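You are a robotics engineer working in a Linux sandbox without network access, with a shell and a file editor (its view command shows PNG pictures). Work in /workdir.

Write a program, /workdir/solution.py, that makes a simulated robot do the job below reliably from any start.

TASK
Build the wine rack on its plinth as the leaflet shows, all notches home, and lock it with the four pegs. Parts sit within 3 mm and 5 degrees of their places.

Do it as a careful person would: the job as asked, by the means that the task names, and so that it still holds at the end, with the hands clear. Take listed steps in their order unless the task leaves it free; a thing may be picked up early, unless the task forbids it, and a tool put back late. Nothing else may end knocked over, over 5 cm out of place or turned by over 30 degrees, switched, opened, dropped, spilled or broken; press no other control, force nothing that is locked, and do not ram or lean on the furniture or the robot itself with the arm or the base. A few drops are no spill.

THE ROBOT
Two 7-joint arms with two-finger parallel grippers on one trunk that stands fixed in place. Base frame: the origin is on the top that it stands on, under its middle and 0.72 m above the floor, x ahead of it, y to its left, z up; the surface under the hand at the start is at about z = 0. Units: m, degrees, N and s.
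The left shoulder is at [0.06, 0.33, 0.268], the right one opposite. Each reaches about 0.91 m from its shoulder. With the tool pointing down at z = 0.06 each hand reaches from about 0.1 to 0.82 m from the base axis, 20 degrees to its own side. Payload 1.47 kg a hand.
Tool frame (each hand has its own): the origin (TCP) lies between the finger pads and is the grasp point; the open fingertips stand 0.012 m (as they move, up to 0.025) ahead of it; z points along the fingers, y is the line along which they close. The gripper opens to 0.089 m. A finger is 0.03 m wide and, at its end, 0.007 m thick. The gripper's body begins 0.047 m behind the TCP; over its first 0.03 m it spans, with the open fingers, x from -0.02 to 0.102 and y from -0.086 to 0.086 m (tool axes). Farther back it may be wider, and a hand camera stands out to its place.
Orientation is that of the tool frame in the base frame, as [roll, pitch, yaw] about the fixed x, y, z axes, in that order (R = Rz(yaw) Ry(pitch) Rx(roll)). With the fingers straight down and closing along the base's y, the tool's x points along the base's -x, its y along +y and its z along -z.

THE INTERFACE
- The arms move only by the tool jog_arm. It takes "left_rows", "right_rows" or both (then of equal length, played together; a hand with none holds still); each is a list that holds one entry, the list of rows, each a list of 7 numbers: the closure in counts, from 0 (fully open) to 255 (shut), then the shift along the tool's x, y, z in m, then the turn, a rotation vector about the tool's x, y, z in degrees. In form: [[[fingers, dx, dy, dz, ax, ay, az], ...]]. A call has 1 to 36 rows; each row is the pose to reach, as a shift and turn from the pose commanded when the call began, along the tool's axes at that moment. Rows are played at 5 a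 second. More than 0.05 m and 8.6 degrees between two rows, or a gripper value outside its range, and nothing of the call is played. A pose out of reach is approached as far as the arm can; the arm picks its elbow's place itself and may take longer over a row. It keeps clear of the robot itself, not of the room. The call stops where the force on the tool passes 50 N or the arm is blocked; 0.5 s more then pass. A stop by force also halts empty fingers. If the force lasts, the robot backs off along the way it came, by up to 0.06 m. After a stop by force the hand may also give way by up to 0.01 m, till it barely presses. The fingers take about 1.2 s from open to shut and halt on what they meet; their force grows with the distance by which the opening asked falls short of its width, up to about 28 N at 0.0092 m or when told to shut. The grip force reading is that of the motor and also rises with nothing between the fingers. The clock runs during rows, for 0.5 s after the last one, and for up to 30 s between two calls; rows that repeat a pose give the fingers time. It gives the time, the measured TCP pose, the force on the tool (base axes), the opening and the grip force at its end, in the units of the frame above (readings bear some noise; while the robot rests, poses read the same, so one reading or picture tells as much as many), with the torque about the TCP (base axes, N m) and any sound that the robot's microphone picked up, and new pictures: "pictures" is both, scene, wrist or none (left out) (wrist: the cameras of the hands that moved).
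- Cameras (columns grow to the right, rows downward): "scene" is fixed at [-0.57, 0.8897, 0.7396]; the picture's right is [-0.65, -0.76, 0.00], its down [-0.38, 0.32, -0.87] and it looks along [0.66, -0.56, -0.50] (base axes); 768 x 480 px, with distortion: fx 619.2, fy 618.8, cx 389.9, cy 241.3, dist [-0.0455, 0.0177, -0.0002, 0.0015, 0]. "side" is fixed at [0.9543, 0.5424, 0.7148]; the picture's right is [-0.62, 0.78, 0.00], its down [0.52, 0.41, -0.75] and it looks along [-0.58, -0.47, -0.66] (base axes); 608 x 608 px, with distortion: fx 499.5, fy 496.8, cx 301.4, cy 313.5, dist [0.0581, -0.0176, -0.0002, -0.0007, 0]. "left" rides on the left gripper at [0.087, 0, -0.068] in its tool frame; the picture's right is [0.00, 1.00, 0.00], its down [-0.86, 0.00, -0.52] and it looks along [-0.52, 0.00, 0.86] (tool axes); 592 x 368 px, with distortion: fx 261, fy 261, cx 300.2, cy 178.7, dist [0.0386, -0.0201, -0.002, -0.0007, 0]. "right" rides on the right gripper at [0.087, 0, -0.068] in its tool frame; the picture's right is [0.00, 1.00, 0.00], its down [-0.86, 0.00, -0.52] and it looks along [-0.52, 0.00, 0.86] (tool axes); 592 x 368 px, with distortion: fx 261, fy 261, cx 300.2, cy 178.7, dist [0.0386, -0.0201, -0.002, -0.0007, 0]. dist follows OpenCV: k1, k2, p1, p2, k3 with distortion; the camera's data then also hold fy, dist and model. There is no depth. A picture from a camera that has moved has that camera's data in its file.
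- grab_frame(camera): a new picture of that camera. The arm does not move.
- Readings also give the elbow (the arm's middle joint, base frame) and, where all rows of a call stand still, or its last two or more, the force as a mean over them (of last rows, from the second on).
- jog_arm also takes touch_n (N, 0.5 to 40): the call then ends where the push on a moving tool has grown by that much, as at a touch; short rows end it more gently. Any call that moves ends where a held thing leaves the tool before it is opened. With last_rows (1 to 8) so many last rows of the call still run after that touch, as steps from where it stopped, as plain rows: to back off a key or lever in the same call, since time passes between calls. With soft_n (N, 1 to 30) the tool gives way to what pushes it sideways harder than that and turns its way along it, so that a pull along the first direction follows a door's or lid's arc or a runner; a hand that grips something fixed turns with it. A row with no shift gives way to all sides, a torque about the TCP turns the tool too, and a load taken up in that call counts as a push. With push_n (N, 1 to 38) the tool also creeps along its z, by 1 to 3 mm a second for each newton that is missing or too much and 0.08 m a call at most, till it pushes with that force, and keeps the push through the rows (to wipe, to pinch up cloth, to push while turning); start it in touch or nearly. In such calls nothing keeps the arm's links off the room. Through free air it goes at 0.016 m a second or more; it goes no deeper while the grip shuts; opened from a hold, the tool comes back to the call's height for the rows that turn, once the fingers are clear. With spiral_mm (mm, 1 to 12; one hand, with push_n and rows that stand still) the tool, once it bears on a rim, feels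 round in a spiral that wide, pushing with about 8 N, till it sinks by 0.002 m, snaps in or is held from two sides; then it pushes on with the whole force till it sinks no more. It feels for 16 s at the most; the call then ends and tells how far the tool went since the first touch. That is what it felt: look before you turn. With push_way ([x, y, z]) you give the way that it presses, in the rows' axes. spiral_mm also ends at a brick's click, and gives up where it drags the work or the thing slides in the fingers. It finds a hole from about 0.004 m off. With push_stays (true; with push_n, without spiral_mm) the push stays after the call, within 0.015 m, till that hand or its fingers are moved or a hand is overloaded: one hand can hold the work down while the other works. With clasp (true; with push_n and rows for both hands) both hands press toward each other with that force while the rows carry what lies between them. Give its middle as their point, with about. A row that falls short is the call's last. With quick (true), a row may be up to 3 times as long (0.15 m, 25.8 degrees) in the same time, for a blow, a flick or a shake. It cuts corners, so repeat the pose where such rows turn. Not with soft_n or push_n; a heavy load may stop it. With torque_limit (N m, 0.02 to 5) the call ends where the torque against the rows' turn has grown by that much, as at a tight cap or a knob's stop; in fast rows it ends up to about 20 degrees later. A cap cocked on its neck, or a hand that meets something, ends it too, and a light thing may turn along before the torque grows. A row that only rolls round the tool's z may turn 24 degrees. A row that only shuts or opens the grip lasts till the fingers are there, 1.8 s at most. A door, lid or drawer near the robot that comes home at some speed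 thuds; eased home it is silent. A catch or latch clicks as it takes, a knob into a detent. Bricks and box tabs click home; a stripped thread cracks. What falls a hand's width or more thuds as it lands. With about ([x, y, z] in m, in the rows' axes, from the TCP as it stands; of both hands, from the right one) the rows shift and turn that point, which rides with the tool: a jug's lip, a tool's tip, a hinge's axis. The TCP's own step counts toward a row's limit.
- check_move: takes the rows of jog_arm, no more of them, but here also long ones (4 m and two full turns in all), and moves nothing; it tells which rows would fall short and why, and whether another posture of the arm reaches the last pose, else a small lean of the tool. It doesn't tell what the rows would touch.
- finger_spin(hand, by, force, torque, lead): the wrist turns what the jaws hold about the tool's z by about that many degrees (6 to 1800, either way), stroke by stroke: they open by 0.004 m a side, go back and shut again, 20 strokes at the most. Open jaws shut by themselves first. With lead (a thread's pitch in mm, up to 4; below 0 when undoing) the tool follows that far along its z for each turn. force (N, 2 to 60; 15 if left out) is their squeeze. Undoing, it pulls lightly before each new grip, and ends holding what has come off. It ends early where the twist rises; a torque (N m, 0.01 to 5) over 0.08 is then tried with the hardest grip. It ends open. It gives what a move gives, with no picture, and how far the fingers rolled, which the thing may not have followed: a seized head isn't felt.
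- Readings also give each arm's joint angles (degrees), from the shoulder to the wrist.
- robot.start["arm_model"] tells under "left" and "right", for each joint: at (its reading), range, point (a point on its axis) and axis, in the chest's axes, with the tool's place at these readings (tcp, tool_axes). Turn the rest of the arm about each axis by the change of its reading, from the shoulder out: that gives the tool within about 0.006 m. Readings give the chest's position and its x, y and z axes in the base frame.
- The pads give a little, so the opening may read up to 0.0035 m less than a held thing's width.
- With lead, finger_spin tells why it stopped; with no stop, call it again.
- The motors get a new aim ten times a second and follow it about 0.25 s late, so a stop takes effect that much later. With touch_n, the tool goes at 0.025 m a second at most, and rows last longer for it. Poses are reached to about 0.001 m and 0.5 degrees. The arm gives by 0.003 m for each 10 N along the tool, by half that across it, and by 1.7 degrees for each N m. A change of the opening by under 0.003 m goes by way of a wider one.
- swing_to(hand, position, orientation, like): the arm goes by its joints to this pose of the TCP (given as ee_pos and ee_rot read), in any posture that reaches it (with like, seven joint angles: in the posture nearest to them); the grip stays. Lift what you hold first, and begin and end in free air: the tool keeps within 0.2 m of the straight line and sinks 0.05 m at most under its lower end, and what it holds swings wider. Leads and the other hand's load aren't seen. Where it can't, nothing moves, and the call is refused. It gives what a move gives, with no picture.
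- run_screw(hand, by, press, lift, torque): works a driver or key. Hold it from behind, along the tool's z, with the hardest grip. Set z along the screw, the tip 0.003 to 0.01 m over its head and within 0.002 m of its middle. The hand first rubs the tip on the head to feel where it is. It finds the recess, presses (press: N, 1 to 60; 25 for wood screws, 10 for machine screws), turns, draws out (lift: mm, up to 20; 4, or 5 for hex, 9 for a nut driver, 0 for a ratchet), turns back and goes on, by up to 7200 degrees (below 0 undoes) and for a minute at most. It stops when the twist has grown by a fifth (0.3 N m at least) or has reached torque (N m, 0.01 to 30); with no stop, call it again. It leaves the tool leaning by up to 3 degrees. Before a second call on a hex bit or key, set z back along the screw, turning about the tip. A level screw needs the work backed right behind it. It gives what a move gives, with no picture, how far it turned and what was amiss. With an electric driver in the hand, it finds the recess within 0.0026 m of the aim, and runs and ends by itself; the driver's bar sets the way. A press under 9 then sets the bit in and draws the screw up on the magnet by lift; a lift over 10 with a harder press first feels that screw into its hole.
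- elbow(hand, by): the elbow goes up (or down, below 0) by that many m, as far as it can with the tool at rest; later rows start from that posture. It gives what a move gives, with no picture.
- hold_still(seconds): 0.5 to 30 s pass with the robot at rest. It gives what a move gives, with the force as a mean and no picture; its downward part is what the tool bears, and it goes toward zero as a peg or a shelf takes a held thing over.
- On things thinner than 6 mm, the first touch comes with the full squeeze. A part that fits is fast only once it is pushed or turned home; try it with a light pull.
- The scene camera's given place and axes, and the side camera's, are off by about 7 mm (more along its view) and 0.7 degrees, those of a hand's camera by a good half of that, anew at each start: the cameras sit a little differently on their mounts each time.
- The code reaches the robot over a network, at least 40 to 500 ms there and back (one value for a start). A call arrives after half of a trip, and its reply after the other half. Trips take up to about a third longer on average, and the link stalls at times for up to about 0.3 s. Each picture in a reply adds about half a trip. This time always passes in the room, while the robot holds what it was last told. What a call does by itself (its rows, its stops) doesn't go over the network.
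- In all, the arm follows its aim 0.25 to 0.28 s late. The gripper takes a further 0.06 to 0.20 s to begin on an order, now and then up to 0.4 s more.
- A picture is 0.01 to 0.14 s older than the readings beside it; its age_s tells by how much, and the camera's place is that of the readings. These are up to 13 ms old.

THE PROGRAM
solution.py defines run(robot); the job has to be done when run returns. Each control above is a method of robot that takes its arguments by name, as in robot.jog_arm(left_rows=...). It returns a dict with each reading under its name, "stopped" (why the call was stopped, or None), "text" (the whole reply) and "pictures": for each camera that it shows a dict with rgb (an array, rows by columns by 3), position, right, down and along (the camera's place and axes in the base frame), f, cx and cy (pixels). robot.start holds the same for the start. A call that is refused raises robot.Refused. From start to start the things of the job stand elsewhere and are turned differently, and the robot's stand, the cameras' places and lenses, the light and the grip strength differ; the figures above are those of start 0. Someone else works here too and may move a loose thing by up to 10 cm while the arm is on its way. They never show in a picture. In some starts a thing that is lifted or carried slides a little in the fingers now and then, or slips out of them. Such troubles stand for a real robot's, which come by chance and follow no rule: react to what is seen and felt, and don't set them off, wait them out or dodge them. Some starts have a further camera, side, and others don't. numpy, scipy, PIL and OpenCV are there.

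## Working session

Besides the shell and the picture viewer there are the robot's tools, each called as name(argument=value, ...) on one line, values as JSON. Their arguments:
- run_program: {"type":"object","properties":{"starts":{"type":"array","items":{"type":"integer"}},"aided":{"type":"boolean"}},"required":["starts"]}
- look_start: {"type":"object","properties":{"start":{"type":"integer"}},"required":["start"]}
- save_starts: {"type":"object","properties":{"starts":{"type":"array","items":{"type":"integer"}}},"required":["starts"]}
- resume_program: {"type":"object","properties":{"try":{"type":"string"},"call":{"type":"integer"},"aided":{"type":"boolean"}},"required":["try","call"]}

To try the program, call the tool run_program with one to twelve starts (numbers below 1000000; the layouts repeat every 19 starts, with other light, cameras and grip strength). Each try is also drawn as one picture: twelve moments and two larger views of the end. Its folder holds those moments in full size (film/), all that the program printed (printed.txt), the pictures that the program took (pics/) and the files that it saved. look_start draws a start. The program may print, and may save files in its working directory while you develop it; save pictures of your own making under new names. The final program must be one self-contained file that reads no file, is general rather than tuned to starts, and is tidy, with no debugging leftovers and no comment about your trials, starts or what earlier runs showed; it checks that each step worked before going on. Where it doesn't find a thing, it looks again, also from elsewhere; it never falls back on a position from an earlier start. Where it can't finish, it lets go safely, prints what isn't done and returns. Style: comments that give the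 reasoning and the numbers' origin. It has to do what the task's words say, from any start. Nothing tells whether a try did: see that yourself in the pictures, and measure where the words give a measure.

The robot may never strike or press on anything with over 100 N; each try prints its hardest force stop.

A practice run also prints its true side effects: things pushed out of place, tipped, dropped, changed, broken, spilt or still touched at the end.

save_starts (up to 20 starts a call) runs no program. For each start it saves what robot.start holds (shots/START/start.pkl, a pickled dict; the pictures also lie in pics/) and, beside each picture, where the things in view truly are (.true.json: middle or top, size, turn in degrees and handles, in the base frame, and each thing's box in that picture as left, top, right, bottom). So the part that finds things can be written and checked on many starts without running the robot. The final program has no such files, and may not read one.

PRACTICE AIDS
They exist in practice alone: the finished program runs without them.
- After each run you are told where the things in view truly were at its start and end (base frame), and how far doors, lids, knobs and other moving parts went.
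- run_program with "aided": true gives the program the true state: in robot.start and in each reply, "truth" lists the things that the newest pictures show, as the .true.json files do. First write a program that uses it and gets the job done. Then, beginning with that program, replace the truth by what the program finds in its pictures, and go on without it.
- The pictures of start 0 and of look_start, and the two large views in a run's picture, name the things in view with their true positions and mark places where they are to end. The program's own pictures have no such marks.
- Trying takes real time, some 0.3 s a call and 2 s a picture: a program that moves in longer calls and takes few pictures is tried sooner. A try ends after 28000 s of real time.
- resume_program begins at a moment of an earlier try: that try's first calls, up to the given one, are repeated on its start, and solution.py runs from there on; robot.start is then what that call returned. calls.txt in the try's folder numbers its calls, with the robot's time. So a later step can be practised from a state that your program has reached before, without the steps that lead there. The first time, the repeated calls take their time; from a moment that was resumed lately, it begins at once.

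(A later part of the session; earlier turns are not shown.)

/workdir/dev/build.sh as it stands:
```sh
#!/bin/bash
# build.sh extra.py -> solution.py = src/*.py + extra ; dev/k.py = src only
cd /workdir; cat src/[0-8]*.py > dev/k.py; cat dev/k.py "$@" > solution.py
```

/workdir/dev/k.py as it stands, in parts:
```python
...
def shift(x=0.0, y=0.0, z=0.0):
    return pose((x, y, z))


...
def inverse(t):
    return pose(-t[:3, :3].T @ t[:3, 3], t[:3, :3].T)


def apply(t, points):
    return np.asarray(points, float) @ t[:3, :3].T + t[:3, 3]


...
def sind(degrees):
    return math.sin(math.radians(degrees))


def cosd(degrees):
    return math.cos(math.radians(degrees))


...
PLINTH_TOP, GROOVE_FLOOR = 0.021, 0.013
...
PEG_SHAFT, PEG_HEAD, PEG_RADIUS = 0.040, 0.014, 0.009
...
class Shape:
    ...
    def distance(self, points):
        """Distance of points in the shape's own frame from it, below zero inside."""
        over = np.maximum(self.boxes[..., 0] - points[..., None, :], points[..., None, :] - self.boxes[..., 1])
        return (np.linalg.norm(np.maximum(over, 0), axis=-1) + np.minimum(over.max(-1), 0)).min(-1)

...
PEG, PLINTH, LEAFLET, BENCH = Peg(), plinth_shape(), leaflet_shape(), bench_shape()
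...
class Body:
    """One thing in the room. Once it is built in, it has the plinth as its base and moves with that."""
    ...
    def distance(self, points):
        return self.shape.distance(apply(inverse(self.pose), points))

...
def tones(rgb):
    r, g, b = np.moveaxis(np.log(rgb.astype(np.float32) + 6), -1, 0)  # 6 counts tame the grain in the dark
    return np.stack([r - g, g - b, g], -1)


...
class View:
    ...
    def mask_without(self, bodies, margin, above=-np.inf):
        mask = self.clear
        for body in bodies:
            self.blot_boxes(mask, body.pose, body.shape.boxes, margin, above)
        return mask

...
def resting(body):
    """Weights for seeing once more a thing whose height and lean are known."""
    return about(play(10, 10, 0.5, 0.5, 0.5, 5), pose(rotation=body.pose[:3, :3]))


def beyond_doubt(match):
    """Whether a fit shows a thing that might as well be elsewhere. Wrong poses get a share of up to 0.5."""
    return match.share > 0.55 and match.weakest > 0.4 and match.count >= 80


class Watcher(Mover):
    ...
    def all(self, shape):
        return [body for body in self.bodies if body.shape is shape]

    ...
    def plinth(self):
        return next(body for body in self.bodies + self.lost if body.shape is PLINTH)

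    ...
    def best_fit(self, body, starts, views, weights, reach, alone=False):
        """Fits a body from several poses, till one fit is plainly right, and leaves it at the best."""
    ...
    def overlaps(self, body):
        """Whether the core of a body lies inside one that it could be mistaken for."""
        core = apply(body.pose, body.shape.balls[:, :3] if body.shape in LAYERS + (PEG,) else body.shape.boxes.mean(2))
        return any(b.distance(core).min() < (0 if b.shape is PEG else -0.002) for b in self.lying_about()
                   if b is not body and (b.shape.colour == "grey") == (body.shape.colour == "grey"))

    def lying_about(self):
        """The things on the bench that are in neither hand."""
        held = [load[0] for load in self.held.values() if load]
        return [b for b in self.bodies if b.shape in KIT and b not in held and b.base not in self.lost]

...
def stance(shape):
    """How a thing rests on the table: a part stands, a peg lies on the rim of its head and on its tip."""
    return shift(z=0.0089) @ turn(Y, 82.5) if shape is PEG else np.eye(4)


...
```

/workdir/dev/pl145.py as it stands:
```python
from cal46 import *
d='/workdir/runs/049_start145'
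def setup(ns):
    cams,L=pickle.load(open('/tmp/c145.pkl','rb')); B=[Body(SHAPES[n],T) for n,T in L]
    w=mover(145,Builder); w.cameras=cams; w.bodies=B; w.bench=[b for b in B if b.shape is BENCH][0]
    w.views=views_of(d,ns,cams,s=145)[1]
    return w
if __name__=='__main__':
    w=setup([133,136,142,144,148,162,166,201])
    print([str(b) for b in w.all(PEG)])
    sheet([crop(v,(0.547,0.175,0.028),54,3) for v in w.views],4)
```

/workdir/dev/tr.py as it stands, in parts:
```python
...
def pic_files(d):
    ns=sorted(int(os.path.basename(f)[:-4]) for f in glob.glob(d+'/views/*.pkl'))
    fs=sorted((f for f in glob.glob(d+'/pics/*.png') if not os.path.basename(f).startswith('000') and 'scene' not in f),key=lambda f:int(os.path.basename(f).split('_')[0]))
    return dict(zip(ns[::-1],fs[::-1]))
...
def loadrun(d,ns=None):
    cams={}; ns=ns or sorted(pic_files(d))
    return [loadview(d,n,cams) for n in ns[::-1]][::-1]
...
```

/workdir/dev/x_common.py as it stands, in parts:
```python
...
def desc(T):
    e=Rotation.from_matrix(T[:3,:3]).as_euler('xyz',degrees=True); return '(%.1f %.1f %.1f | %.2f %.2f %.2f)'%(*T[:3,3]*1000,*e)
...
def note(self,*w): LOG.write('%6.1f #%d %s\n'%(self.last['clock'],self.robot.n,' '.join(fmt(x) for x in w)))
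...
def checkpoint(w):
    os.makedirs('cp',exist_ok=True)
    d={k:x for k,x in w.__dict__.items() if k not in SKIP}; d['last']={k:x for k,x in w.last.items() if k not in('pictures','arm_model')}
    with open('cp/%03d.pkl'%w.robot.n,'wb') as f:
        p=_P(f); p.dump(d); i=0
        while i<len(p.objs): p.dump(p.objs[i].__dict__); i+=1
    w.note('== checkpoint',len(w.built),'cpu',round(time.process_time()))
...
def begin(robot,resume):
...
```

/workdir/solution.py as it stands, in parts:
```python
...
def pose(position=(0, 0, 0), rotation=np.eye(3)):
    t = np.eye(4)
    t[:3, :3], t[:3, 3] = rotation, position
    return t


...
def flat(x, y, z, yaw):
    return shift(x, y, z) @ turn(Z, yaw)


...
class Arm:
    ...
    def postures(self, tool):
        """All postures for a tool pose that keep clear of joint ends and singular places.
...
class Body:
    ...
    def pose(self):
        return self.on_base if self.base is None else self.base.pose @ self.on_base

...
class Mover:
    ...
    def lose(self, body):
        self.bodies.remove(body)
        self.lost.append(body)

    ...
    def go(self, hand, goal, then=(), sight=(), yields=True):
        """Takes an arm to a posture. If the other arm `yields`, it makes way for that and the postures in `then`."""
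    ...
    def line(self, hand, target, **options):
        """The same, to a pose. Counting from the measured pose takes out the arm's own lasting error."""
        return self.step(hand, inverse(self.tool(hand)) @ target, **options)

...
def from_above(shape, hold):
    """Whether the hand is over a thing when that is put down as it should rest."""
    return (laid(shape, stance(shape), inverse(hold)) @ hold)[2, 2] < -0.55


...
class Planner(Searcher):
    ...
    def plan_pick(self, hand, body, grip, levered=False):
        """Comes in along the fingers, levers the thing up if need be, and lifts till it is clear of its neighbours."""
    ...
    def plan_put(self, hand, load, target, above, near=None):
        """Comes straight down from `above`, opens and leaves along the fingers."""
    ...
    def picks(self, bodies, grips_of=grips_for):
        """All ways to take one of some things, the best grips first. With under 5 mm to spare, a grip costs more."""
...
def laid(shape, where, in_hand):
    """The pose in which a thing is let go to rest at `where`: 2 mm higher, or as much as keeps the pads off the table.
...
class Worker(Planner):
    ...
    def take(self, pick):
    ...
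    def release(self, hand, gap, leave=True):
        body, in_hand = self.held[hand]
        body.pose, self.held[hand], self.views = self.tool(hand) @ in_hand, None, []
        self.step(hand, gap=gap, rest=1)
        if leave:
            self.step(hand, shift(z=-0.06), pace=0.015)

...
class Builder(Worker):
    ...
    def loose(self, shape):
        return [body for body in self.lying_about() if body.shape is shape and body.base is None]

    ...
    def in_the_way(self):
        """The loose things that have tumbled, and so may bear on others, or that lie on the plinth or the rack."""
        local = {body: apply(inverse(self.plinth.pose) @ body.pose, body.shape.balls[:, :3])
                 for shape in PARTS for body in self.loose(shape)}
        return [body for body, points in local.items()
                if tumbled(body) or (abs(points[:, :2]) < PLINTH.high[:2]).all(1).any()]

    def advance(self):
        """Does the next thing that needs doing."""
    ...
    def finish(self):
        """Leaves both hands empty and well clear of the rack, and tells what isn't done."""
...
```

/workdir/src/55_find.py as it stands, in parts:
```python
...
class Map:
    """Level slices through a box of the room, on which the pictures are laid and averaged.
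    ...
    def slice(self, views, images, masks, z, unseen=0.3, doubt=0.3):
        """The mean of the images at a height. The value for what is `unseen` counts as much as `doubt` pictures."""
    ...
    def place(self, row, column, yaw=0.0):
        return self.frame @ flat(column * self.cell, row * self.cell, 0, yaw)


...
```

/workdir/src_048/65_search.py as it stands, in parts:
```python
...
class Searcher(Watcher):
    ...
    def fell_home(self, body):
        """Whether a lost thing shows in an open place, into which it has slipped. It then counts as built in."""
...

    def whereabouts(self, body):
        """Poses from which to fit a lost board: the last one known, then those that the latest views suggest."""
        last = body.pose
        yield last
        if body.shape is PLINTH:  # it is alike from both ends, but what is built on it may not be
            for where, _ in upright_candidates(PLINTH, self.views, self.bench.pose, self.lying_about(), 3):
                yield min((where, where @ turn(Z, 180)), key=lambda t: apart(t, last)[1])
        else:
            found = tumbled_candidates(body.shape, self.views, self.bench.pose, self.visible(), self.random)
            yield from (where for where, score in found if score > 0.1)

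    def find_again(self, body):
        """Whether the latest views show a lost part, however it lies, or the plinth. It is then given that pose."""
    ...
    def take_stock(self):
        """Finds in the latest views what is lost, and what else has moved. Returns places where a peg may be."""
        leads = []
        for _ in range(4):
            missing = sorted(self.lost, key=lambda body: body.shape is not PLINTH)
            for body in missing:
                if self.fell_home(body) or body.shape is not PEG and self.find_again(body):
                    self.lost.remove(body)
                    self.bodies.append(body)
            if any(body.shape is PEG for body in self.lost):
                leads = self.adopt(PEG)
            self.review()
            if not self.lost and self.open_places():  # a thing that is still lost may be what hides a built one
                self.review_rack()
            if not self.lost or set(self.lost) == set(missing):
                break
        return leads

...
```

```bash
cd /workdir; sed -n 150,342p src/50_sight.py; cat dev/cal46.py dev/x_common.py dev/x_full.py dev/x_inject.py
```

```text
                cv2.fillConvexPoly(mask, hull, 0)

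    def mask_without(self, bodies, margin, above=-np.inf):
        mask = self.clear
        for body in bodies:
            self.blot_boxes(mask, body.pose, body.shape.boxes, margin, above)
        return mask

    def colour(self, name, pixels=None):
        """How likely the given pixels, or all, are to show a material."""
        if self._cells is None:
            cells = np.round((tones(self.smooth / 256) - self.camera.table - TONE_LOW) / TONE_STEP).astype(np.int32)
            self._cells = np.ravel_multi_index(np.moveaxis(cells, -1, 0), TONE_COUNT, mode="clip").astype(np.int32)
        likely = colour_tables(tuple(self.camera.table))[name]
        if pixels is None:
            return likely.take(self._cells)
        column, row = np.moveaxis(pixels + 0.5, -1, 0).astype(np.int32)
        return likely.take(self._cells.take(row * self._cells.shape[1] + column, mode="clip"))

    def lit(self, name):
        """The same, weighted toward the bright top faces, which alone lie at one height in all pictures."""
        top = {"yellow": 0.35, "red": -0.3, "brown": -0.7}.get(name)
        if top is None:
            return self.colour(name)
        green = self.smooth[..., 1].astype(np.float32) / 256 + 6
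        return self.colour(name) * np.minimum(green / math.exp(self.camera.table[2] + top), 1.1)


# ---------------------------------------------------------------- fitting shapes to the edges in pictures

def meets(eye, points, boxes):
    """At what share of the way from an eye to each point (n, 3) each box (m, 3, 2) is met, as (m, n); 1 if it isn't.

    Eye and points may also be given once for each box."""
    enter, leave = 0.0, 1.0
    for axis in range(3):
        start = np.reshape(eye[..., axis], (-1, 1))
        scale = 1 / (points[..., axis] - start + 1e-12)
        a, b = (boxes[:, axis, :1] - start) * scale, (boxes[:, axis, 1:] - start) * scale
        enter, leave = np.maximum(enter, np.minimum(a, b)), np.minimum(leave, np.maximum(a, b))
    return np.where(enter < leave, enter, 1)


def expected(view, bodies, colour):
    """What a view would show of some bodies: how high the surface is at each pixel, and whether it has a colour."""
    size = view.free.shape[::-1]
    pixels = np.indices(np.array(size[::-1]) // 2).reshape(2, -1).T[:, None, ::-1] * 2 + 0.5  # half size will do
    lens = np.vstack([np.c_[np.diag(view.focal), view.centre], Z])
    rays = cv2.undistortPoints(pixels, lens, np.array(view.dist, float))[:, 0]
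    ends = apply(view.pose, 2 * np.c_[rays, np.ones(len(rays))])
    share, coloured = np.ones(len(ends)), np.zeros(len(ends))
    for body in bodies:
        line = apply(inverse(body.pose), np.vstack([view.eye, ends]))
        near = np.flatnonzero(meets(line[0], line[1:], body.shape.bounds[None])[0] < share)
        met = meets(line[0], line[1:][near], body.shape.boxes).min(0)
        coloured[near[met < share[near]]] = body.shape.colour == colour
        share[near] = np.minimum(share[near], met)
    height = view.eye[2] + share * (ends[:, 2] - view.eye[2])
    return [cv2.resize(image.reshape(size[1] // 2, -1).astype(np.float32), size) for image in (height, coloured)]


def in_sight(view, body, points, bodies):
    """Which points on a body the view shows: inside its mask and behind nothing."""
    seen = view.shows(*view.project(points, body.pose))
    if seen.any():
        blockers = [body] + [b for b in bodies if b is not body]
        poses = np.array([b.pose for b in blockers])
        ends = apply(body.pose, points[seen])
        line = np.vstack([view.eye, ends + 0.002 * unit(view.eye - ends)])  # stops short of the body's own skin
        local = (line - poses[:, None, :3, 3]) @ poses[:, :3, :3]
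        near = meets(local[:, 0], local[:, 1:], np.array([b.shape.bounds for b in blockers])) < 1
        hidden = np.zeros(len(ends), bool)
        for i in np.flatnonzero(near.any(1)):
            boxes = blockers[i].shape.boxes + np.array([0.0004, -0.0004]) * (i == 0)
            hidden[near[i]] |= meets(local[i, 0], local[i, 1:][near[i]], boxes).min(0) < 1
        seen[seen] = ~hidden
    return seen


class Outline:
    """The edges of one body that one view should show, and what the picture shows across them."""

    def __init__(self, view, body, bodies, leader=None):
        self.view, self.body, self.leader = view, body, leader or body
        eye = apply(inverse(body.pose), view.eye)
        marks = body.shape.marks_from(eye)
        facing = (unit(eye - marks[:, :3])[:, None] * marks[:, 6:].reshape(-1, 2, 3)).sum(2)
        keep = ~((facing > 0) & (facing < 0.12)).any(1)  # the two edges of a face seen that flat blur into one
        keep[keep] = in_sight(view, body, marks[keep, :3], bodies)
        self.marks, facing = marks[keep], facing[keep]
        self.crease = (facing > 0).all(1)
        normals = self.marks[:, 6:].reshape(-1, 2, 3)
        rise = normals @ body.pose[2, :3]
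        # The face that counts is the one in sight, or of two the upper one, which is the brighter.
        first = np.where(self.crease, rise[:, 0] >= rise[:, 1], facing[:, 0] > 0)[:, None]
        face, rest = np.where(first, normals[:, 0], normals[:, 1]), np.where(first, normals[:, 1], normals[:, 0])
        self.off_face = unit(rest - face * (rest * face).sum(1, keepdims=True))
        self.shaded = self.crease & (abs(rise[:, 0] - rise[:, 1]) > 0.6)

    def measure(self, reach):
        """Looks `reach` pixels to both sides of each mark and keeps the three best edges there."""
        view, where, points = self.view, self.body.pose, self.marks[:, :3]
        triples = np.array([points, points + 1e-4 * self.marks[:, 3:6], points + 1e-4 * self.off_face])
        (pixels, ahead, outside), depth = view.project(triples, where)
        normal = unit((ahead - pixels)[:, ::-1] * (1, -1))
        normal *= np.where(((outside - pixels) * normal).sum(1) < 0, -1, 1)[:, None]
        steps = np.arange(-2 * reach - 4, 2 * reach + 5) / 2
        across = pixels[:, None] + steps[:, None] * normal[:, None]
        rgb = sample(view.smooth, across).astype(np.float32)
        slope = (rgb[:, 4:-2] - rgb[:, 2:-4]) / (rgb[..., 1].mean(1)[:, None, None] + 20 * 256) @ OPPOSED
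        strength = np.sqrt(np.einsum("nsc,nsc->ns", slope, slope))
        left, middle, right = strength[:, :-2], strength[:, 1:-1], strength[:, 2:]
        offsets = steps[4:-4] + 0.25 * np.clip((right - left) / np.maximum(2 * middle - left - right, 1e-6), -1, 1)
        own, clear = view.colour(self.body.shape.colour, across), view.shows(across, depth[0, :, None])
        inner, outer = own[:, :-8], own[:, 8:]
        fitting = np.where(self.crease[:, None], np.minimum(inner, outer), inner * (1 - 0.5 * outer))
        weights = (middle >= left) & (middle > right) & clear[:, :-8] & clear[:, 8:]
        weights = weights * middle ** 2 / (middle ** 2 + 0.06 ** 2) * (0.15 + 0.85 * fitting)
        weights *= np.where(self.shaded[:, None] & (slope[:, 1:-1, 0] > 0), 0.2, 1)
        best = np.argsort(-weights, axis=1)[:, :3]
        self.offsets, self.weights = np.take_along_axis(offsets, best, 1), np.take_along_axis(weights, best, 1)
        # How each mark moves along its normal with a twist of the body that leads it, and with one of the camera.
        relation, points = inverse(view.pose) @ self.leader.pose, apply(inverse(self.leader.pose) @ where, points)
        local = apply(relation, points)
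        pull = np.c_[normal, -(normal * local[:, :2]).sum(1) / local[:, 2]] * view.focal[0] / local[:, 2:]
        on_body = pull @ relation[:3, :3]
        self.rows = np.c_[on_body, np.cross(points, on_body), -pull, -np.cross(local, pull)]

    def wanted(self, motion, blur):
        """How far each mark should move after a motion of body and camera, and how sure that is."""
        share = self.weights * np.exp(-0.5 * ((self.offsets - (self.rows @ motion)[:, None]) / blur) ** 2)
        total = share.sum(1)
        return (share * self.offsets).sum(1) / (total + 1e-9), total / (total + 0.15)


def play(along, across, up, roll, pitch, yaw):
    """How far a pose may be off, in mm and degrees about its own axes, as weights for a fit."""
    return np.diag(1 / np.r_[np.array([along, across, up]) / 1000, np.radians([roll, pitch, yaw])] ** 2)


def about(weights, relation):
    """Weights that were meant in another frame, for a body that has the pose `relation` in that frame."""
    r = relation[:3, :3]
    change = np.block([[r, np.cross(np.eye(3), relation[:3, 3]) @ r], [0 * r, r]])
    return change.T @ weights @ change


# The share of a body's marks that found an edge, their number, and the share among those that fix its least sure axis.
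Match = collections.namedtuple("Match", "share count weakest")


def fit(priors, views, bodies, reach=6, cameras=False, alone=False):
    """Moves bodies, and with `cameras` the cameras' mounts too, till their edges lie on those in the views.

    `priors` gives each body a pose that it is drawn to and the weights of that pull. Marks take all edges within
    reach into account at first and then ever fewer. The edges of what is built on a body count as its own, unless
    it is fitted `alone`. Returns a Match for each body."""
    free = list(priors) + list({view.camera: None for view in views})
    pulls = list(priors.values()) + [(np.eye(4), play(4, 4, 4, 0.4, 0.4, 0.4))] * (len(free) - len(priors))
    size = 6 * len(free) if cameras else 6 * len(priors)
    members = [(b, b) for b in priors] + [(b, b.base) for b in bodies if b.base in priors and not alone]
    weights, outlines = block_diag(*[w for _, w in pulls]), []
    for stage, near in enumerate((reach, max(3, reach // 2), 3)):
        if stage < 2:
            outlines = [o for o in (Outline(v, b, bodies, leader) for b, leader in members for v in views)
                        if len(o.marks) > 3]
        slots = [np.r_[np.arange(6) + 6 * free.index(o.leader), np.arange(6) + 6 * free.index(o.view.camera)]
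                 for o in outlines]
        for outline in outlines:
            outline.measure(near)
        now = [thing.pose if thing in priors else thing.error for thing in free]
        off = np.concatenate([untwist(inverse(t) @ home) for t, (home, _) in zip(now, pulls)])
        motion = np.zeros(6 * len(free))
        for blur in np.geomspace(0.6 * near if stage < 2 else 1.0, 0.8 if stage < 2 else 0.6, 7 if stage < 2 else 3):
            normal, target = weights.copy(), weights @ off
            for outline, slot in zip(outlines, slots):
                wanted, sure = outline.wanted(motion[slot], blur)
                weighted = outline.rows.T * sure / (1 + blur ** 2)
                normal[np.ix_(slot, slot)] += weighted @ outline.rows
                target[slot] += weighted @ wanted
            motion[:size] = np.linalg.solve(normal[:size, :size], target[:size])
        for thing, step in zip(free, motion.reshape(-1, 6)):
            if thing in priors:
                thing.pose = thing.pose @ twist(step)
            else:
                thing.error = thing.error @ twist(step)
    found = {body: [np.zeros((0, 4))] for body in priors}
    for outline, slot in zip(outlines, slots):
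        found[outline.leader].append(np.c_[outline.wanted(motion[slot], 0.7)[1], unit(outline.rows[:, :3]) ** 2])
    found = {body: np.vstack(marks) for body, marks in found.items()}
    return {body: Match(m[:, 0].sum() / max(len(m), 1), len(m),
                        ((m[:, 0] @ m[:, 1:] + 0.5) / (m[:, 1:].sum(0) + 1)).min())
            for body, m in found.items()}
from clean_views import *
def calibrate(run,s):
    d=f'/workdir/runs/{run}_start{s}'; N=numbers(d)
    # survey pictures = up to the first pair of the same hand two calls apart after >=24 pictures
    pl=[b for b in lay(s) if b.shape is PLINTH][0].pose; T=tools(d,s)[:60]
    last=max(i for i,t in enumerate(T[:45]) for e in (-1,1) for c in [apply(pl,(e*0.12,0,PLINTH_TOP))] if abs(np.linalg.norm(t[3][:3,3]-c)-0.21)<0.004 and unit(c-t[3][:3,3])@t[3][:3,2]>0.98)
    print(last+1,end=' '); cams,S=views_of(d,N[:last+1],s=s)
    for h in HANDS: cams[h].learn_table([v for v in S[:10] if v.hand==h])
    B=lay(s); w=mover(s,Builder); w.cameras=cams; w.bodies=B; w.bench=[b for b in B if b.shape is BENCH][0]
    P0=w.plinth.pose
    c=upright_candidates(PLINTH,S,w.bench.pose,[],3)[0][0]; c=min((c,c@turn(Z,180)),key=lambda t:apart(t,P0)[1]); w.plinth.pose=c
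    fit({w.plinth:(w.plinth.pose,FLAT)},S,B,9,True)
    mv=w.plinth.pose@inverse(P0)
    for _ in range(2): r=w.settle(S)
    print(s,[desc(cams[h].error) for h in HANDS],desc(w.plinth.pose),desc(mv),'%.2f'%r[w.plinth].share,'%.2f'%np.mean([r[b].share for b in B if b.shape in LAYERS]),flush=True)
    pickle.dump((cams,[(b.shape.name,b.pose) for b in B]),open(f'/tmp/c{s}.pkl','wb'))
def world(s,pegs=False):
    cams,L=pickle.load(open(f'/tmp/c{s}.pkl','rb')); B=[Body(SHAPES[n],T) for n,T in L if SHAPES[n] not in PARTS]
    w=mover(s,Builder); w.cameras=cams; w.bodies=B; w.bench=[b for b in B if b.shape is BENCH][0]
    for p in PLACES:
        if pegs or p.shape is not PEG:
            b=Body(p.shape,w.plinth.pose@p.slot); B.append(b); w.build_in(b,p.number,p.slot)
    return w
def tools(d,s):
    st=pickle.load(open(f'/workdir/shots/{s%19}/start.pkl','rb')); m=mover(s); out=[]
    P=lambda p:pose(p['position'],np.array([p[k] for k in('right','down','along')]).T)
    for n in numbers(d):
        f=glob.glob(f'{d}/pics/{n:03d}_*.json')[0]; h=f.split('_')[-1][:-5]; c=P(json.load(open(f)))
        out.append((n,h,c@inverse(inverse(m.tool(h))@P(st['pictures'][h])),c))
    return out
if __name__=='__main__':
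    for s in map(int,sys.argv[2:]): calibrate(sys.argv[1],s)

import pickle,time,os,traceback
def desc(T):
    e=Rotation.from_matrix(T[:3,:3]).as_euler('xyz',degrees=True); return '(%.1f %.1f %.1f | %.2f %.2f %.2f)'%(*T[:3,3]*1000,*e)
LOG=open('log.txt','w',buffering=1)
def fmt(x):
    if isinstance(x,np.ndarray): return desc(x) if x.shape==(4,4) else np.array2string(x,precision=4,suppress_small=True)
    if isinstance(x,(float,np.floating)): return '%.3f'%x
    if isinstance(x,(tuple,list)): return '['+' '.join(fmt(a) for a in x)+']'
    return str(x)
class Counted:
    def __init__(s,r,n=0):
        s.r=r; s.n=n; s.Refused=r.Refused; s.start=dict(r.start)
    def __getattr__(s,name):
        if name.startswith('__'): raise AttributeError(name)
        f=getattr(s.r,name)
        def call(**kw):
            s.n+=1; return f(**kw)
        return call
def note(self,*w): LOG.write('%6.1f #%d %s\n'%(self.last['clock'],self.robot.n,' '.join(fmt(x) for x in w)))
Watcher.note=note
Mover.force=lambda self,hand: np.array(self.last[hand+"_wrist_force"],float)
_trouble=Trouble.__init__
def _tinit(self,*a): LOG.write('       TROUBLE %s\n'%a); _trouble(self,*a)
Trouble.__init__=_tinit
os.makedirs('views',exist_ok=True)
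_look=Watcher.look
def look(self,hand):
    v=_look(self,hand); v.n=self.robot.n; v.hand=hand
    d={k:x for k,x in v.__dict__.items() if k not in('camera','smooth','_cells','free')}; d['free']=cv2.imencode('.png',v.free)[1]
    c=v.camera; d['cam']=(c.error,c.table,c.mount); d['bodies']=[(b.shape.name,b.pose) for b in self.bodies if b.shape.colour]
    d['last']={k:x for k,x in self.last.items() if k not in('pictures','text','arm_model')}
    d['held']={h:x and (self.bodies.index(x[0]),x[1]) for h,x in self.held.items()}
    pickle.dump(d,open('views/%03d.pkl'%v.n,'wb')); return v
Watcher.look=look
SHAPES={s.name:s for s in list(KIT)+[BENCH]}
class _P(pickle.Pickler):
    def __init__(s,f): super().__init__(f); s.objs=[]
    def persistent_id(s,o):
        if isinstance(o,Shape): return ('s',o.name)
        if isinstance(o,Place): return ('p',o.number)
        if isinstance(o,(Body,Camera)):
            if not any(o is x for x in s.objs): s.objs.append(o)
            return (type(o).__name__,[o is x for x in s.objs].index(True))
class _U(pickle.Unpickler):
    def __init__(s,f): super().__init__(f); s.objs={}
    def persistent_load(s,p):
        if p[0]=='s': return SHAPES[p[1]]
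        if p[0]=='p': return PLACES[p[1]]
        c=globals()[p[0]]; return s.objs.setdefault(p[1],c.__new__(c))
SKIP=('robot','arms','arm_balls','fixed','barred','views','last')
def checkpoint(w):
    os.makedirs('cp',exist_ok=True)
    d={k:x for k,x in w.__dict__.items() if k not in SKIP}; d['last']={k:x for k,x in w.last.items() if k not in('pictures','arm_model')}
    with open('cp/%03d.pkl'%w.robot.n,'wb') as f:
        p=_P(f); p.dump(d); i=0
        while i<len(p.objs): p.dump(p.objs[i].__dict__); i+=1
    w.note('== checkpoint',len(w.built),'cpu',round(time.process_time()))
def restore(w,path):
    with open(path,'rb') as f:
        u=_U(f); d=u.load(); i=0
        while i<len(u.objs): x=u.load(); u.objs[i].__dict__.update(x); i+=1
    w.__dict__.update(d); w.views=[]; w.rounds=d.get('rounds',1); return w
def begin(robot,resume):
    if resume:
        r=Counted(robot,resume[1]); r.start=dict(pickle.load(open('/workdir/runs/%s/start.pkl'%resume[0],'rb')))
    else: r=Counted(robot)
    pickle.dump({k:x for k,x in r.start.items() if k!='pictures'},open('start.pkl','wb'))
    w=Builder(r)
    if resume: restore(w,'/workdir/runs/%s/cp/%03d.pkl'%tuple(resume))
    else: w.survey()
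    return w
TRUE={'text':None,'seen':{}}
def true_lean(reply):
    t=reply.get('truth')
    if not t: return None
    t=t['things'] if isinstance(t,dict) and 'things' in t else t
    if isinstance(t,dict): t=[x for v in t.values() for x in (v['things'] if isinstance(v,dict) else v)]
    S=TRUE['seen']
    for x in t:
        c=np.array(x['centre'])*1000
        key=next((k for k in S if k[0]==x['name'] and np.linalg.norm(S[k][0]-c)<12),(x['name'],len(S)))
        S[key]=c,x.get('yaw')
    P=[v for k,v in S.items() if k[0]=='rack plinth']
    if not P: return None
    p,yaw=P[-1]; out=[]
    for name,z in (('notched runner',28),('scalloped rail',44),('side panel',98),('scalloped rail',152),('side panel',206),('scalloped rail',260),('dark top bar',278)):
        c=[v[0] for k,v in S.items() if k[0]==name and abs(v[0][2]-z)<3 and np.linalg.norm((v[0]-p)[:2])<152]
        out.append('(%+.1f,%+.1f)'%tuple((np.mean(c,0)-p)[:2]) if len(c)==2 else '--')
    return 'plinth %s '%p[:2].round().astype(int)+' '.join(out)
_record=Mover.record
def record(self,reply):
    try: text=true_lean(reply)
    except Exception as e: text=repr(e)+str(reply.get('truth'))[:300]
    if text and text!=TRUE['text']: LOG.write('   #%d TRUE %s\n'%(self.robot.n,text)); TRUE['text']=text
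    return _record(self,reply)
Mover.record=record
_advance=Builder.advance
def advance(self):
    checkpoint(self); return _advance(self)
Builder.advance=advance

RESUME=None
def dump(tag):
    print(tag,TRUE['text']); pickle.dump(TRUE['seen'],open('true_%s.pkl'%tag,'wb'))
def run(robot):
    w=begin(robot,RESUME); print('survey plinth',desc(w.plinth.pose))
    try:
        w.build(); checkpoint(w)
        look=Builder.look_round; k=[0]
        def lr(self,aside):
            V=look(self,aside); dump('round%d'%k[0]); k[0]+=1; return V
        Builder.look_round=lr
        w.square_up()
    except Trouble as e: print('GAVE UP',e)
    checkpoint(w); w.finish()
    print(len(w.built),w.last['clock'],round(time.process_time()))
_ga=Counted.__getattr__
def ga(s,name):
    f=_ga(s,name)
    def call(**kw):
        r=f(**kw)
        if name=='grab_frame':
            try: text=true_lean(r)
            except Exception as e: text=repr(e)
            if text and text!=TRUE['text']: LOG.write('   #%d TRUE %s\n'%(s.n,text)); TRUE['text']=text
        return r
    return call
Counted.__getattr__=ga

# drops the load at a random point of some carries
import random
CHANCE={'peg':0.45}
def let_fall(w,hand):
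    w.note('## DROP',hand,w.held[hand][0].shape.name,w.tool(hand)@w.held[hand][1])
    print('DROP',w.held[hand][0].shape.name,(w.tool(hand)@w.held[hand][1])[:3,3].round(3))
    g=w.gap(hand); w.step(hand,gap=g+0.012,rest=1); w.step(hand,gap=0,rest=1)
    if w.held[hand]:
        w.step(hand,gap=g+0.012,rest=1); w.step(hand,shift(z=-0.04)); w.step(hand,gap=0,rest=1)
_follow=Mover.follow
def follow(self,hand,way):
    rnd=self.__dict__.setdefault('rnd',random.Random(int(1e4*self.robot.start['left_ee_pos'][0])+self.robot.n))
    load=self.held[hand]
    if load and not self.__dict__.get('dropped')==len(self.built) and rnd.random()<CHANCE.get(load[0].shape.name,0.3):
        self.dropped=len(self.built)
        at=min(max(rnd.uniform(-0.25,1.15),0),1)*(len(way)-1); i=int(at)
        part=way[:i+1]+([way[i]+(way[i+1]-way[i])*(at-i)] if at>i else [])
        _follow(self,hand,part); let_fall(self,hand)
        way=[part[-1]]+way[i+1:]
    _follow(self,hand,way)
Mover.follow=follow
# someone has moved a thing: the belief is put elsewhere instead
_adv2=Builder.advance
def advance(self):
    rnd=self.__dict__.setdefault('rnd',random.Random(int(1e4*self.robot.start['left_ee_pos'][0])+self.robot.n))
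    if not self.lost and not any(self.held.values()) and not self.__dict__.get('moved') and rnd.random()<0.08:
        for b in self.loose(self.open_places()[0].shape):
            for _ in range(30):
                T=shift(rnd.uniform(-.07,.07),rnd.uniform(-.07,.07))@b.pose@turn(b.pose[2,:3],rnd.uniform(-20,20))
                if b.pose[2,3]<0.004 or b.shape is PEG:
                    if self.gaps(apply_all([T],b.shape.balls[:,:3]),b.shape.balls[:,3],(b,self.bench))[0]>0.01:
                        self.note('## MOVED',b,T); print('MOVED',b); b.pose=T; self.moved=True; break
            if self.__dict__.get('moved'): break
    return _adv2(self)
Builder.advance=advance
```

```bash
cd /workdir; cp src_048/55_find.py src/55_find.py; cat >> src/55_find.py <<'EOF'


def plinth_peg_candidates(views, plinth, known):
    """The likeliest poses of a peg that lies on the plinth, best first.

    The two have the same colour, so only its shadow sets it off: each stretch of its top, two of the shaft and one of
    the head, has to be brighter than the strips on both sides."""
    area, (rows, columns) = Map(plinth.pose, PLINTH.high[:2] + 0.04, 0.0015), np.mgrid[-28:29, -28:29] * 0.0015
    images = [tones(v.smooth / 256)[..., 2] for v in views]
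    images = [image - cv2.GaussianBlur(image, (0, 0), 12) for image in images]  # takes out exposure and soft shadows
    masks = [v.mask_without([b for b in known if b is not plinth], 0.003, PLINTH_TOP) for v in views]
    relief, scores = area.slice(views, images, masks, PLINTH_TOP + 0.007, 0), []
    stretches, yaws = ((-0.038, -0.022, 0.0033), (-0.022, -0.006, 0.0036), (0.001, 0.012, PEG_RADIUS)), range(0, 360, 6)
    for yaw in yaws:
        x, y = columns * cosd(yaw) + rows * sind(yaw), rows * cosd(yaw) - columns * sind(yaw)
        contrasts = []
        for (x0, x1, radius), aside in itertools.product(stretches, (y, -y)):
            top, strip = (x > x0) & (x < x1) & [abs(y) < 0.6 * radius, (aside > radius) & (aside < radius + 0.004)]
            contrasts.append(cv2.filter2D(relief, -1, top / top.sum() - strip / strip.sum()))
        scores.append(np.min(contrasts, 0))
    score, best = np.max(scores, 0), np.argmax(scores, 0)
    peaks = np.argwhere((score > 0.05) & (score == cv2.dilate(score, np.ones((21, 21)))))  # a peg gives 0.1 to 0.2
    for row, column in sorted(peaks, key=lambda at: -score[tuple(at)]):
        where = area.place(row, column, yaws[best[row, column]])
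        if plinth.distance(where[None, :3, 3])[0] < 0.001:
            yield where @ shift(z=PLINTH_TOP) @ stance(PEG)
EOF
cat src/[0-8]*.py > dev/k.py
cat > dev/pl145b.py <<'EOF'
from pl145 import *
import time
def test(w,tag):
    known=[b for b in w.lying_about()]; t=time.time()
    c=list(itertools.islice(plinth_peg_candidates(w.views,w.plinth,known),5)); t=time.time()-t
    for name in ('rest',):
      out=[]
      for where in c:
        b=Body(PEG,where); m=w.best_fit(b,[where],w.views,resting(b),5)
        out.append('%s %.2f/%d/%.2f%s'%(np.round(apply(inverse(w.plinth.pose),b.middle)*1000).astype(int),*m,'*' if beyond_doubt(m) and not w.overlaps(b) else ''))
      print(tag,name,'%.1fs'%t,' | '.join(out),flush=True)
if __name__=='__main__':
  for ns in ([133,136,142,144,148],[133],[136],[142],[162,166],[150,156,159,162,166,168,171,174],[190,194,197,199,201,205,210,213],[133,136,142,144,148,150,156,159,162,166,168,171,174]):
    w=setup(ns); w.bodies.remove(w.all(PEG)[3]); test(w,ns)
  print(np.round(apply(inverse(w.plinth.pose),(0.547,0.175,0.028))*1000))
  for d in sorted(glob.glob('/workdir/runs/047_start*')):
    n=min(int(os.path.basename(f)[:-4]) for f in glob.glob(d+'/cp/*.pkl'))
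    w=cp(os.path.basename(d),n); w.views=loadrun(d,[k for k in sorted(pic_files(d)) if k<=n][10:]); test(w,d[-3:])
EOF
cd dev; ls /tmp/c145.pkl; python3 pl145b.py
```

```text
/tmp/c145.pkl
[133, 136, 142, 144, 148] rest 1.4s [-41   3  28] 0.57/253/0.51* | [149  88  28] 0.36/130/0.29 | [-138  -98   28] 0.33/127/0.23 | [159  25  28] 0.23/245/0.17 | [163   1  28] 0.20/256/0.15
[133] rest 1.3s [-41   3  28] 0.67/51/0.64 | [-49  95  28] 0.29/53/0.15 | [-77  95  28] 0.27/51/0.20 | [ 5 97 28] 0.27/53/0.15 | [-119   97   28] 0.38/52/0.32
[136] rest 1.4s [ -43 -102   28] 0.28/52/0.20 | [ -34 -102   28] 0.30/52/0.22 | [ -77 -102   28] 0.30/52/0.22 | [   7 -102   28] 0.28/53/0.20 | [-119 -103   28] 0.42/54/0.40
[142] rest 1.3s [-40   4  28] 0.68/47/0.66 | [-8 96 28] 0.30/50/0.16 | [24 96 28] 0.27/45/0.20 | [53 96 28] 0.25/47/0.17 | [174  12  28] 0.24/51/0.16
[162, 166] rest 1.3s [-41   2  28] 0.66/103/0.64* | [133  99  28] 0.34/98/0.20 | [-47  99  28] 0.33/105/0.18 | [  1 -57  28] 0.09/99/0.09 | [-11  99  28] 0.33/105/0.24
[150, 156, 159, 162, 166, 168, 171, 174] rest 1.4s [-41   3  28] 0.59/209/0.58* | [-42  98  27] 0.23/229/0.14 | [-61  98  27] 0.23/216/0.15 | [ 7 98 27] 0.23/248/0.15 | [-142 -100   28] 0.26/213/0.20
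[190, 194, 197, 199, 201, 205, 210, 213] rest 1.3s [160 -65  28] 0.27/212/0.26 | [-41   3  28] 0.59/250/0.57* | [159 -62  28] 0.21/195/0.19 | [154 -36  28] 0.31/197/0.22 | [161  15  28] 0.24/203/0.21
[133, 136, 142, 144, 148, 150, 156, 159, 162, 166, 168, 171, 174] rest 1.4s [-41   3  29] 0.58/462/0.54* | [158  73  28] 0.28/389/0.21 | [-52  97  26] 0.20/474/0.13 | [-32  96  27] 0.19/495/0.11 | [ 7 98 26] 0.23/479/0.13
[-41.   3.  28.]
108 rest 1.4s [-140  -97   28] 0.24/319/0.10 | [-45 -97  27] 0.18/306/0.09 | [146  91  28] 0.19/289/0.07 | [-66 -98  27] 0.15/296/0.10 | [-38 -97  28] 0.14/301/0.08
110 rest 1.4s [154  45  28] 0.34/252/0.29 | [155  38  28] 0.36/222/0.27 | [154  70  28] 0.34/258/0.29 | [157  12  28] 0.34/178/0.25 | [-173   -5   27] 0.22/580/0.13
114 rest 1.4s [ 68 -97  27] 0.21/405/0.10 | [ 16 -94  28] 0.19/366/0.10 | [ -1 -97  27] 0.22/392/0.12 | [-159   36   27] 0.27/370/0.19 | [ 65 -97  27] 0.20/423/0.10
117 rest 1.4s [156 -77  28] 0.28/75/0.23 | [142 -97  28] 0.27/119/0.17 | [-136   10   28] 0.19/408/0.11 | [-136   39   28] 0.20/454/0.15 | [-136  -22   28] 0.20/418/0.12
119 rest 1.4s [-141  -96   28] 0.21/344/0.09 | [ 35 -97  28] 0.22/273/0.11 | [-19 -97  28] 0.18/278/0.10 | [ 51 -97  28] 0.22/280/0.13 | [-153  -97   28] 0.26/334/0.14
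121 rest 1.4s [-138  -96   28] 0.23/323/0.11 | [157  46  28] 0.32/427/0.24 | [157  43  28] 0.32/395/0.21 | [-164  -96   28] 0.29/292/0.27 | [ -9 -97  27] 0.22/356/0.09
122 rest 1.4s [-13 -97  28] 0.22/359/0.09 | [ 40 -94  28] 0.20/422/0.10 | [  4 -97  27] 0.22/399/0.11 | [-53 -97  27] 0.20/337/0.11 | [-132   96   28] 0.23/318/0.13
125 rest 1.4s [172  -9  28] 0.22/399/0.16 | [169   5  28] 0.18/377/0.12 | [-142   23   28] 0.36/238/0.34 | [-66 -97  26] 0.21/337/0.08 | [-155   75   28] 0.34/215/0.26
126 rest 1.4s [ 2 97 28] 0.22/356/0.10 | [-43  97  27] 0.22/420/0.11 | [-47  97  27] 0.21/387/0.11 | [-68  97  27] 0.21/447/0.11 | [40 97 28] 0.22/350/0.11
127 rest 1.5s [-140  -97   28] 0.20/337/0.09 | [-184  -35   28] 0.14/451/0.12 | [-147  -97   28] 0.25/334/0.24
129 rest 1.6s [154  36  28] 0.32/238/0.26 | [154  71  28] 0.33/255/0.31 | [126  93  28] 0.21/218/0.15 | [-173   -1   27] 0.24/547/0.19 | [-173   -4   27] 0.22/589/0.13
130 rest 1.5s [-14 -97  27] 0.21/359/0.10 | [-43 -97  27] 0.21/340/0.12 | [-15 -97  27] 0.22/341/0.10 | [ 51 -97  27] 0.21/416/0.11 | [-133  -96   28] 0.22/313/0.12
```

```bash
cd /workdir; python3 - <<'EOF'
p='src/65_search.py'; s=open(p).read()
s=s.replace('''    def whereabouts(self, body):''','''    def fell_on_plinth(self, peg):
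        """Whether the latest views show a lost peg lying on the plinth. It is then given that pose."""
        for where in itertools.islice(plinth_peg_candidates(self.views, self.plinth, self.lying_about()), 8):
            probe = Body(PEG, where)
            match = self.best_fit(probe, [where], self.views, resting(probe), 5)
            self.note("  on plinth?", *match, inverse(self.plinth.pose) @ probe.pose)
            if match.share > 0.48 and match.count >= 80 and not self.overlaps(probe):  # a peg gets 0.6, an edge 0.35
                peg.pose = probe.pose
                return True
        return False

    def whereabouts(self, body):''')
s=s.replace('''if self.fell_home(body) or body.shape is not PEG and self.find_again(body):''','''if self.fell_home(body) or (self.fell_on_plinth if body.shape is PEG else self.find_again)(body):''')
open(p,'w').write(s)
EOF
cat > dev/x_plinth.py <<'EOF'

import random
def run(robot):
    w=begin(robot,None); rnd=random.Random(int(1e4*robot.start['left_ee_pos'][0]))
    stage=rnd.choice([0,0,0,2])
    try:
        while len(w.built)<stage:
            try: w.advance()
            except Trouble as e: print('Setback',e)
        for trial in range(3):
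            done=False
            for _ in range(12):
                where=w.plinth.pose@flat(rnd.uniform(-0.12,0.12) if stage else rnd.uniform(-0.16,0.16),rnd.uniform(-0.07,0.07),PLINTH_TOP+0.015,rnd.uniform(0,360))@stance(PEG)
                for hand,body,grip in w.picks(w.loose(PEG))[:150:3]:
                    if not from_above(PEG,grip.after): continue
                    put=w.plan_put(hand,(body,inverse(grip.after)),laid(PEG,where,inverse(grip.after)),0.06)
                    pick=put and w.plan_pick(hand,body,grip)
                    if pick: done=True; break
                if done: break
            if not done: print('no plan'); break
            try:
                w.take(pick); w.go(hand,put.postures[0],then=put.postures)
                w.line(hand,put.target@inverse(w.held[hand][1]),pace=0.01); w.release(hand,put.gap); w.lose(body)
                print('DROP',desc(inverse(w.plinth.pose)@body.pose),w.robot.n)
            except Trouble as e: print('Setback',e)
            for _ in range(6):
                if not (w.lost or w.in_the_way() or any(w.held.values())): break
                try: w.advance()
                except Trouble as e:
                    print('Setback',e)
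                    if 'not found' in str(e): raise
                print('  now',w.robot.n,[np.round(apply(inverse(w.plinth.pose),b.middle)*1000) for b in w.all(PEG)],len(w.in_the_way()))
    except Trouble as e: print('GAVE UP',e)
    checkpoint(w); w.finish()
EOF
dev/build.sh dev/x_common.py dev/x_plinth.py
```

```text
(no output)
```

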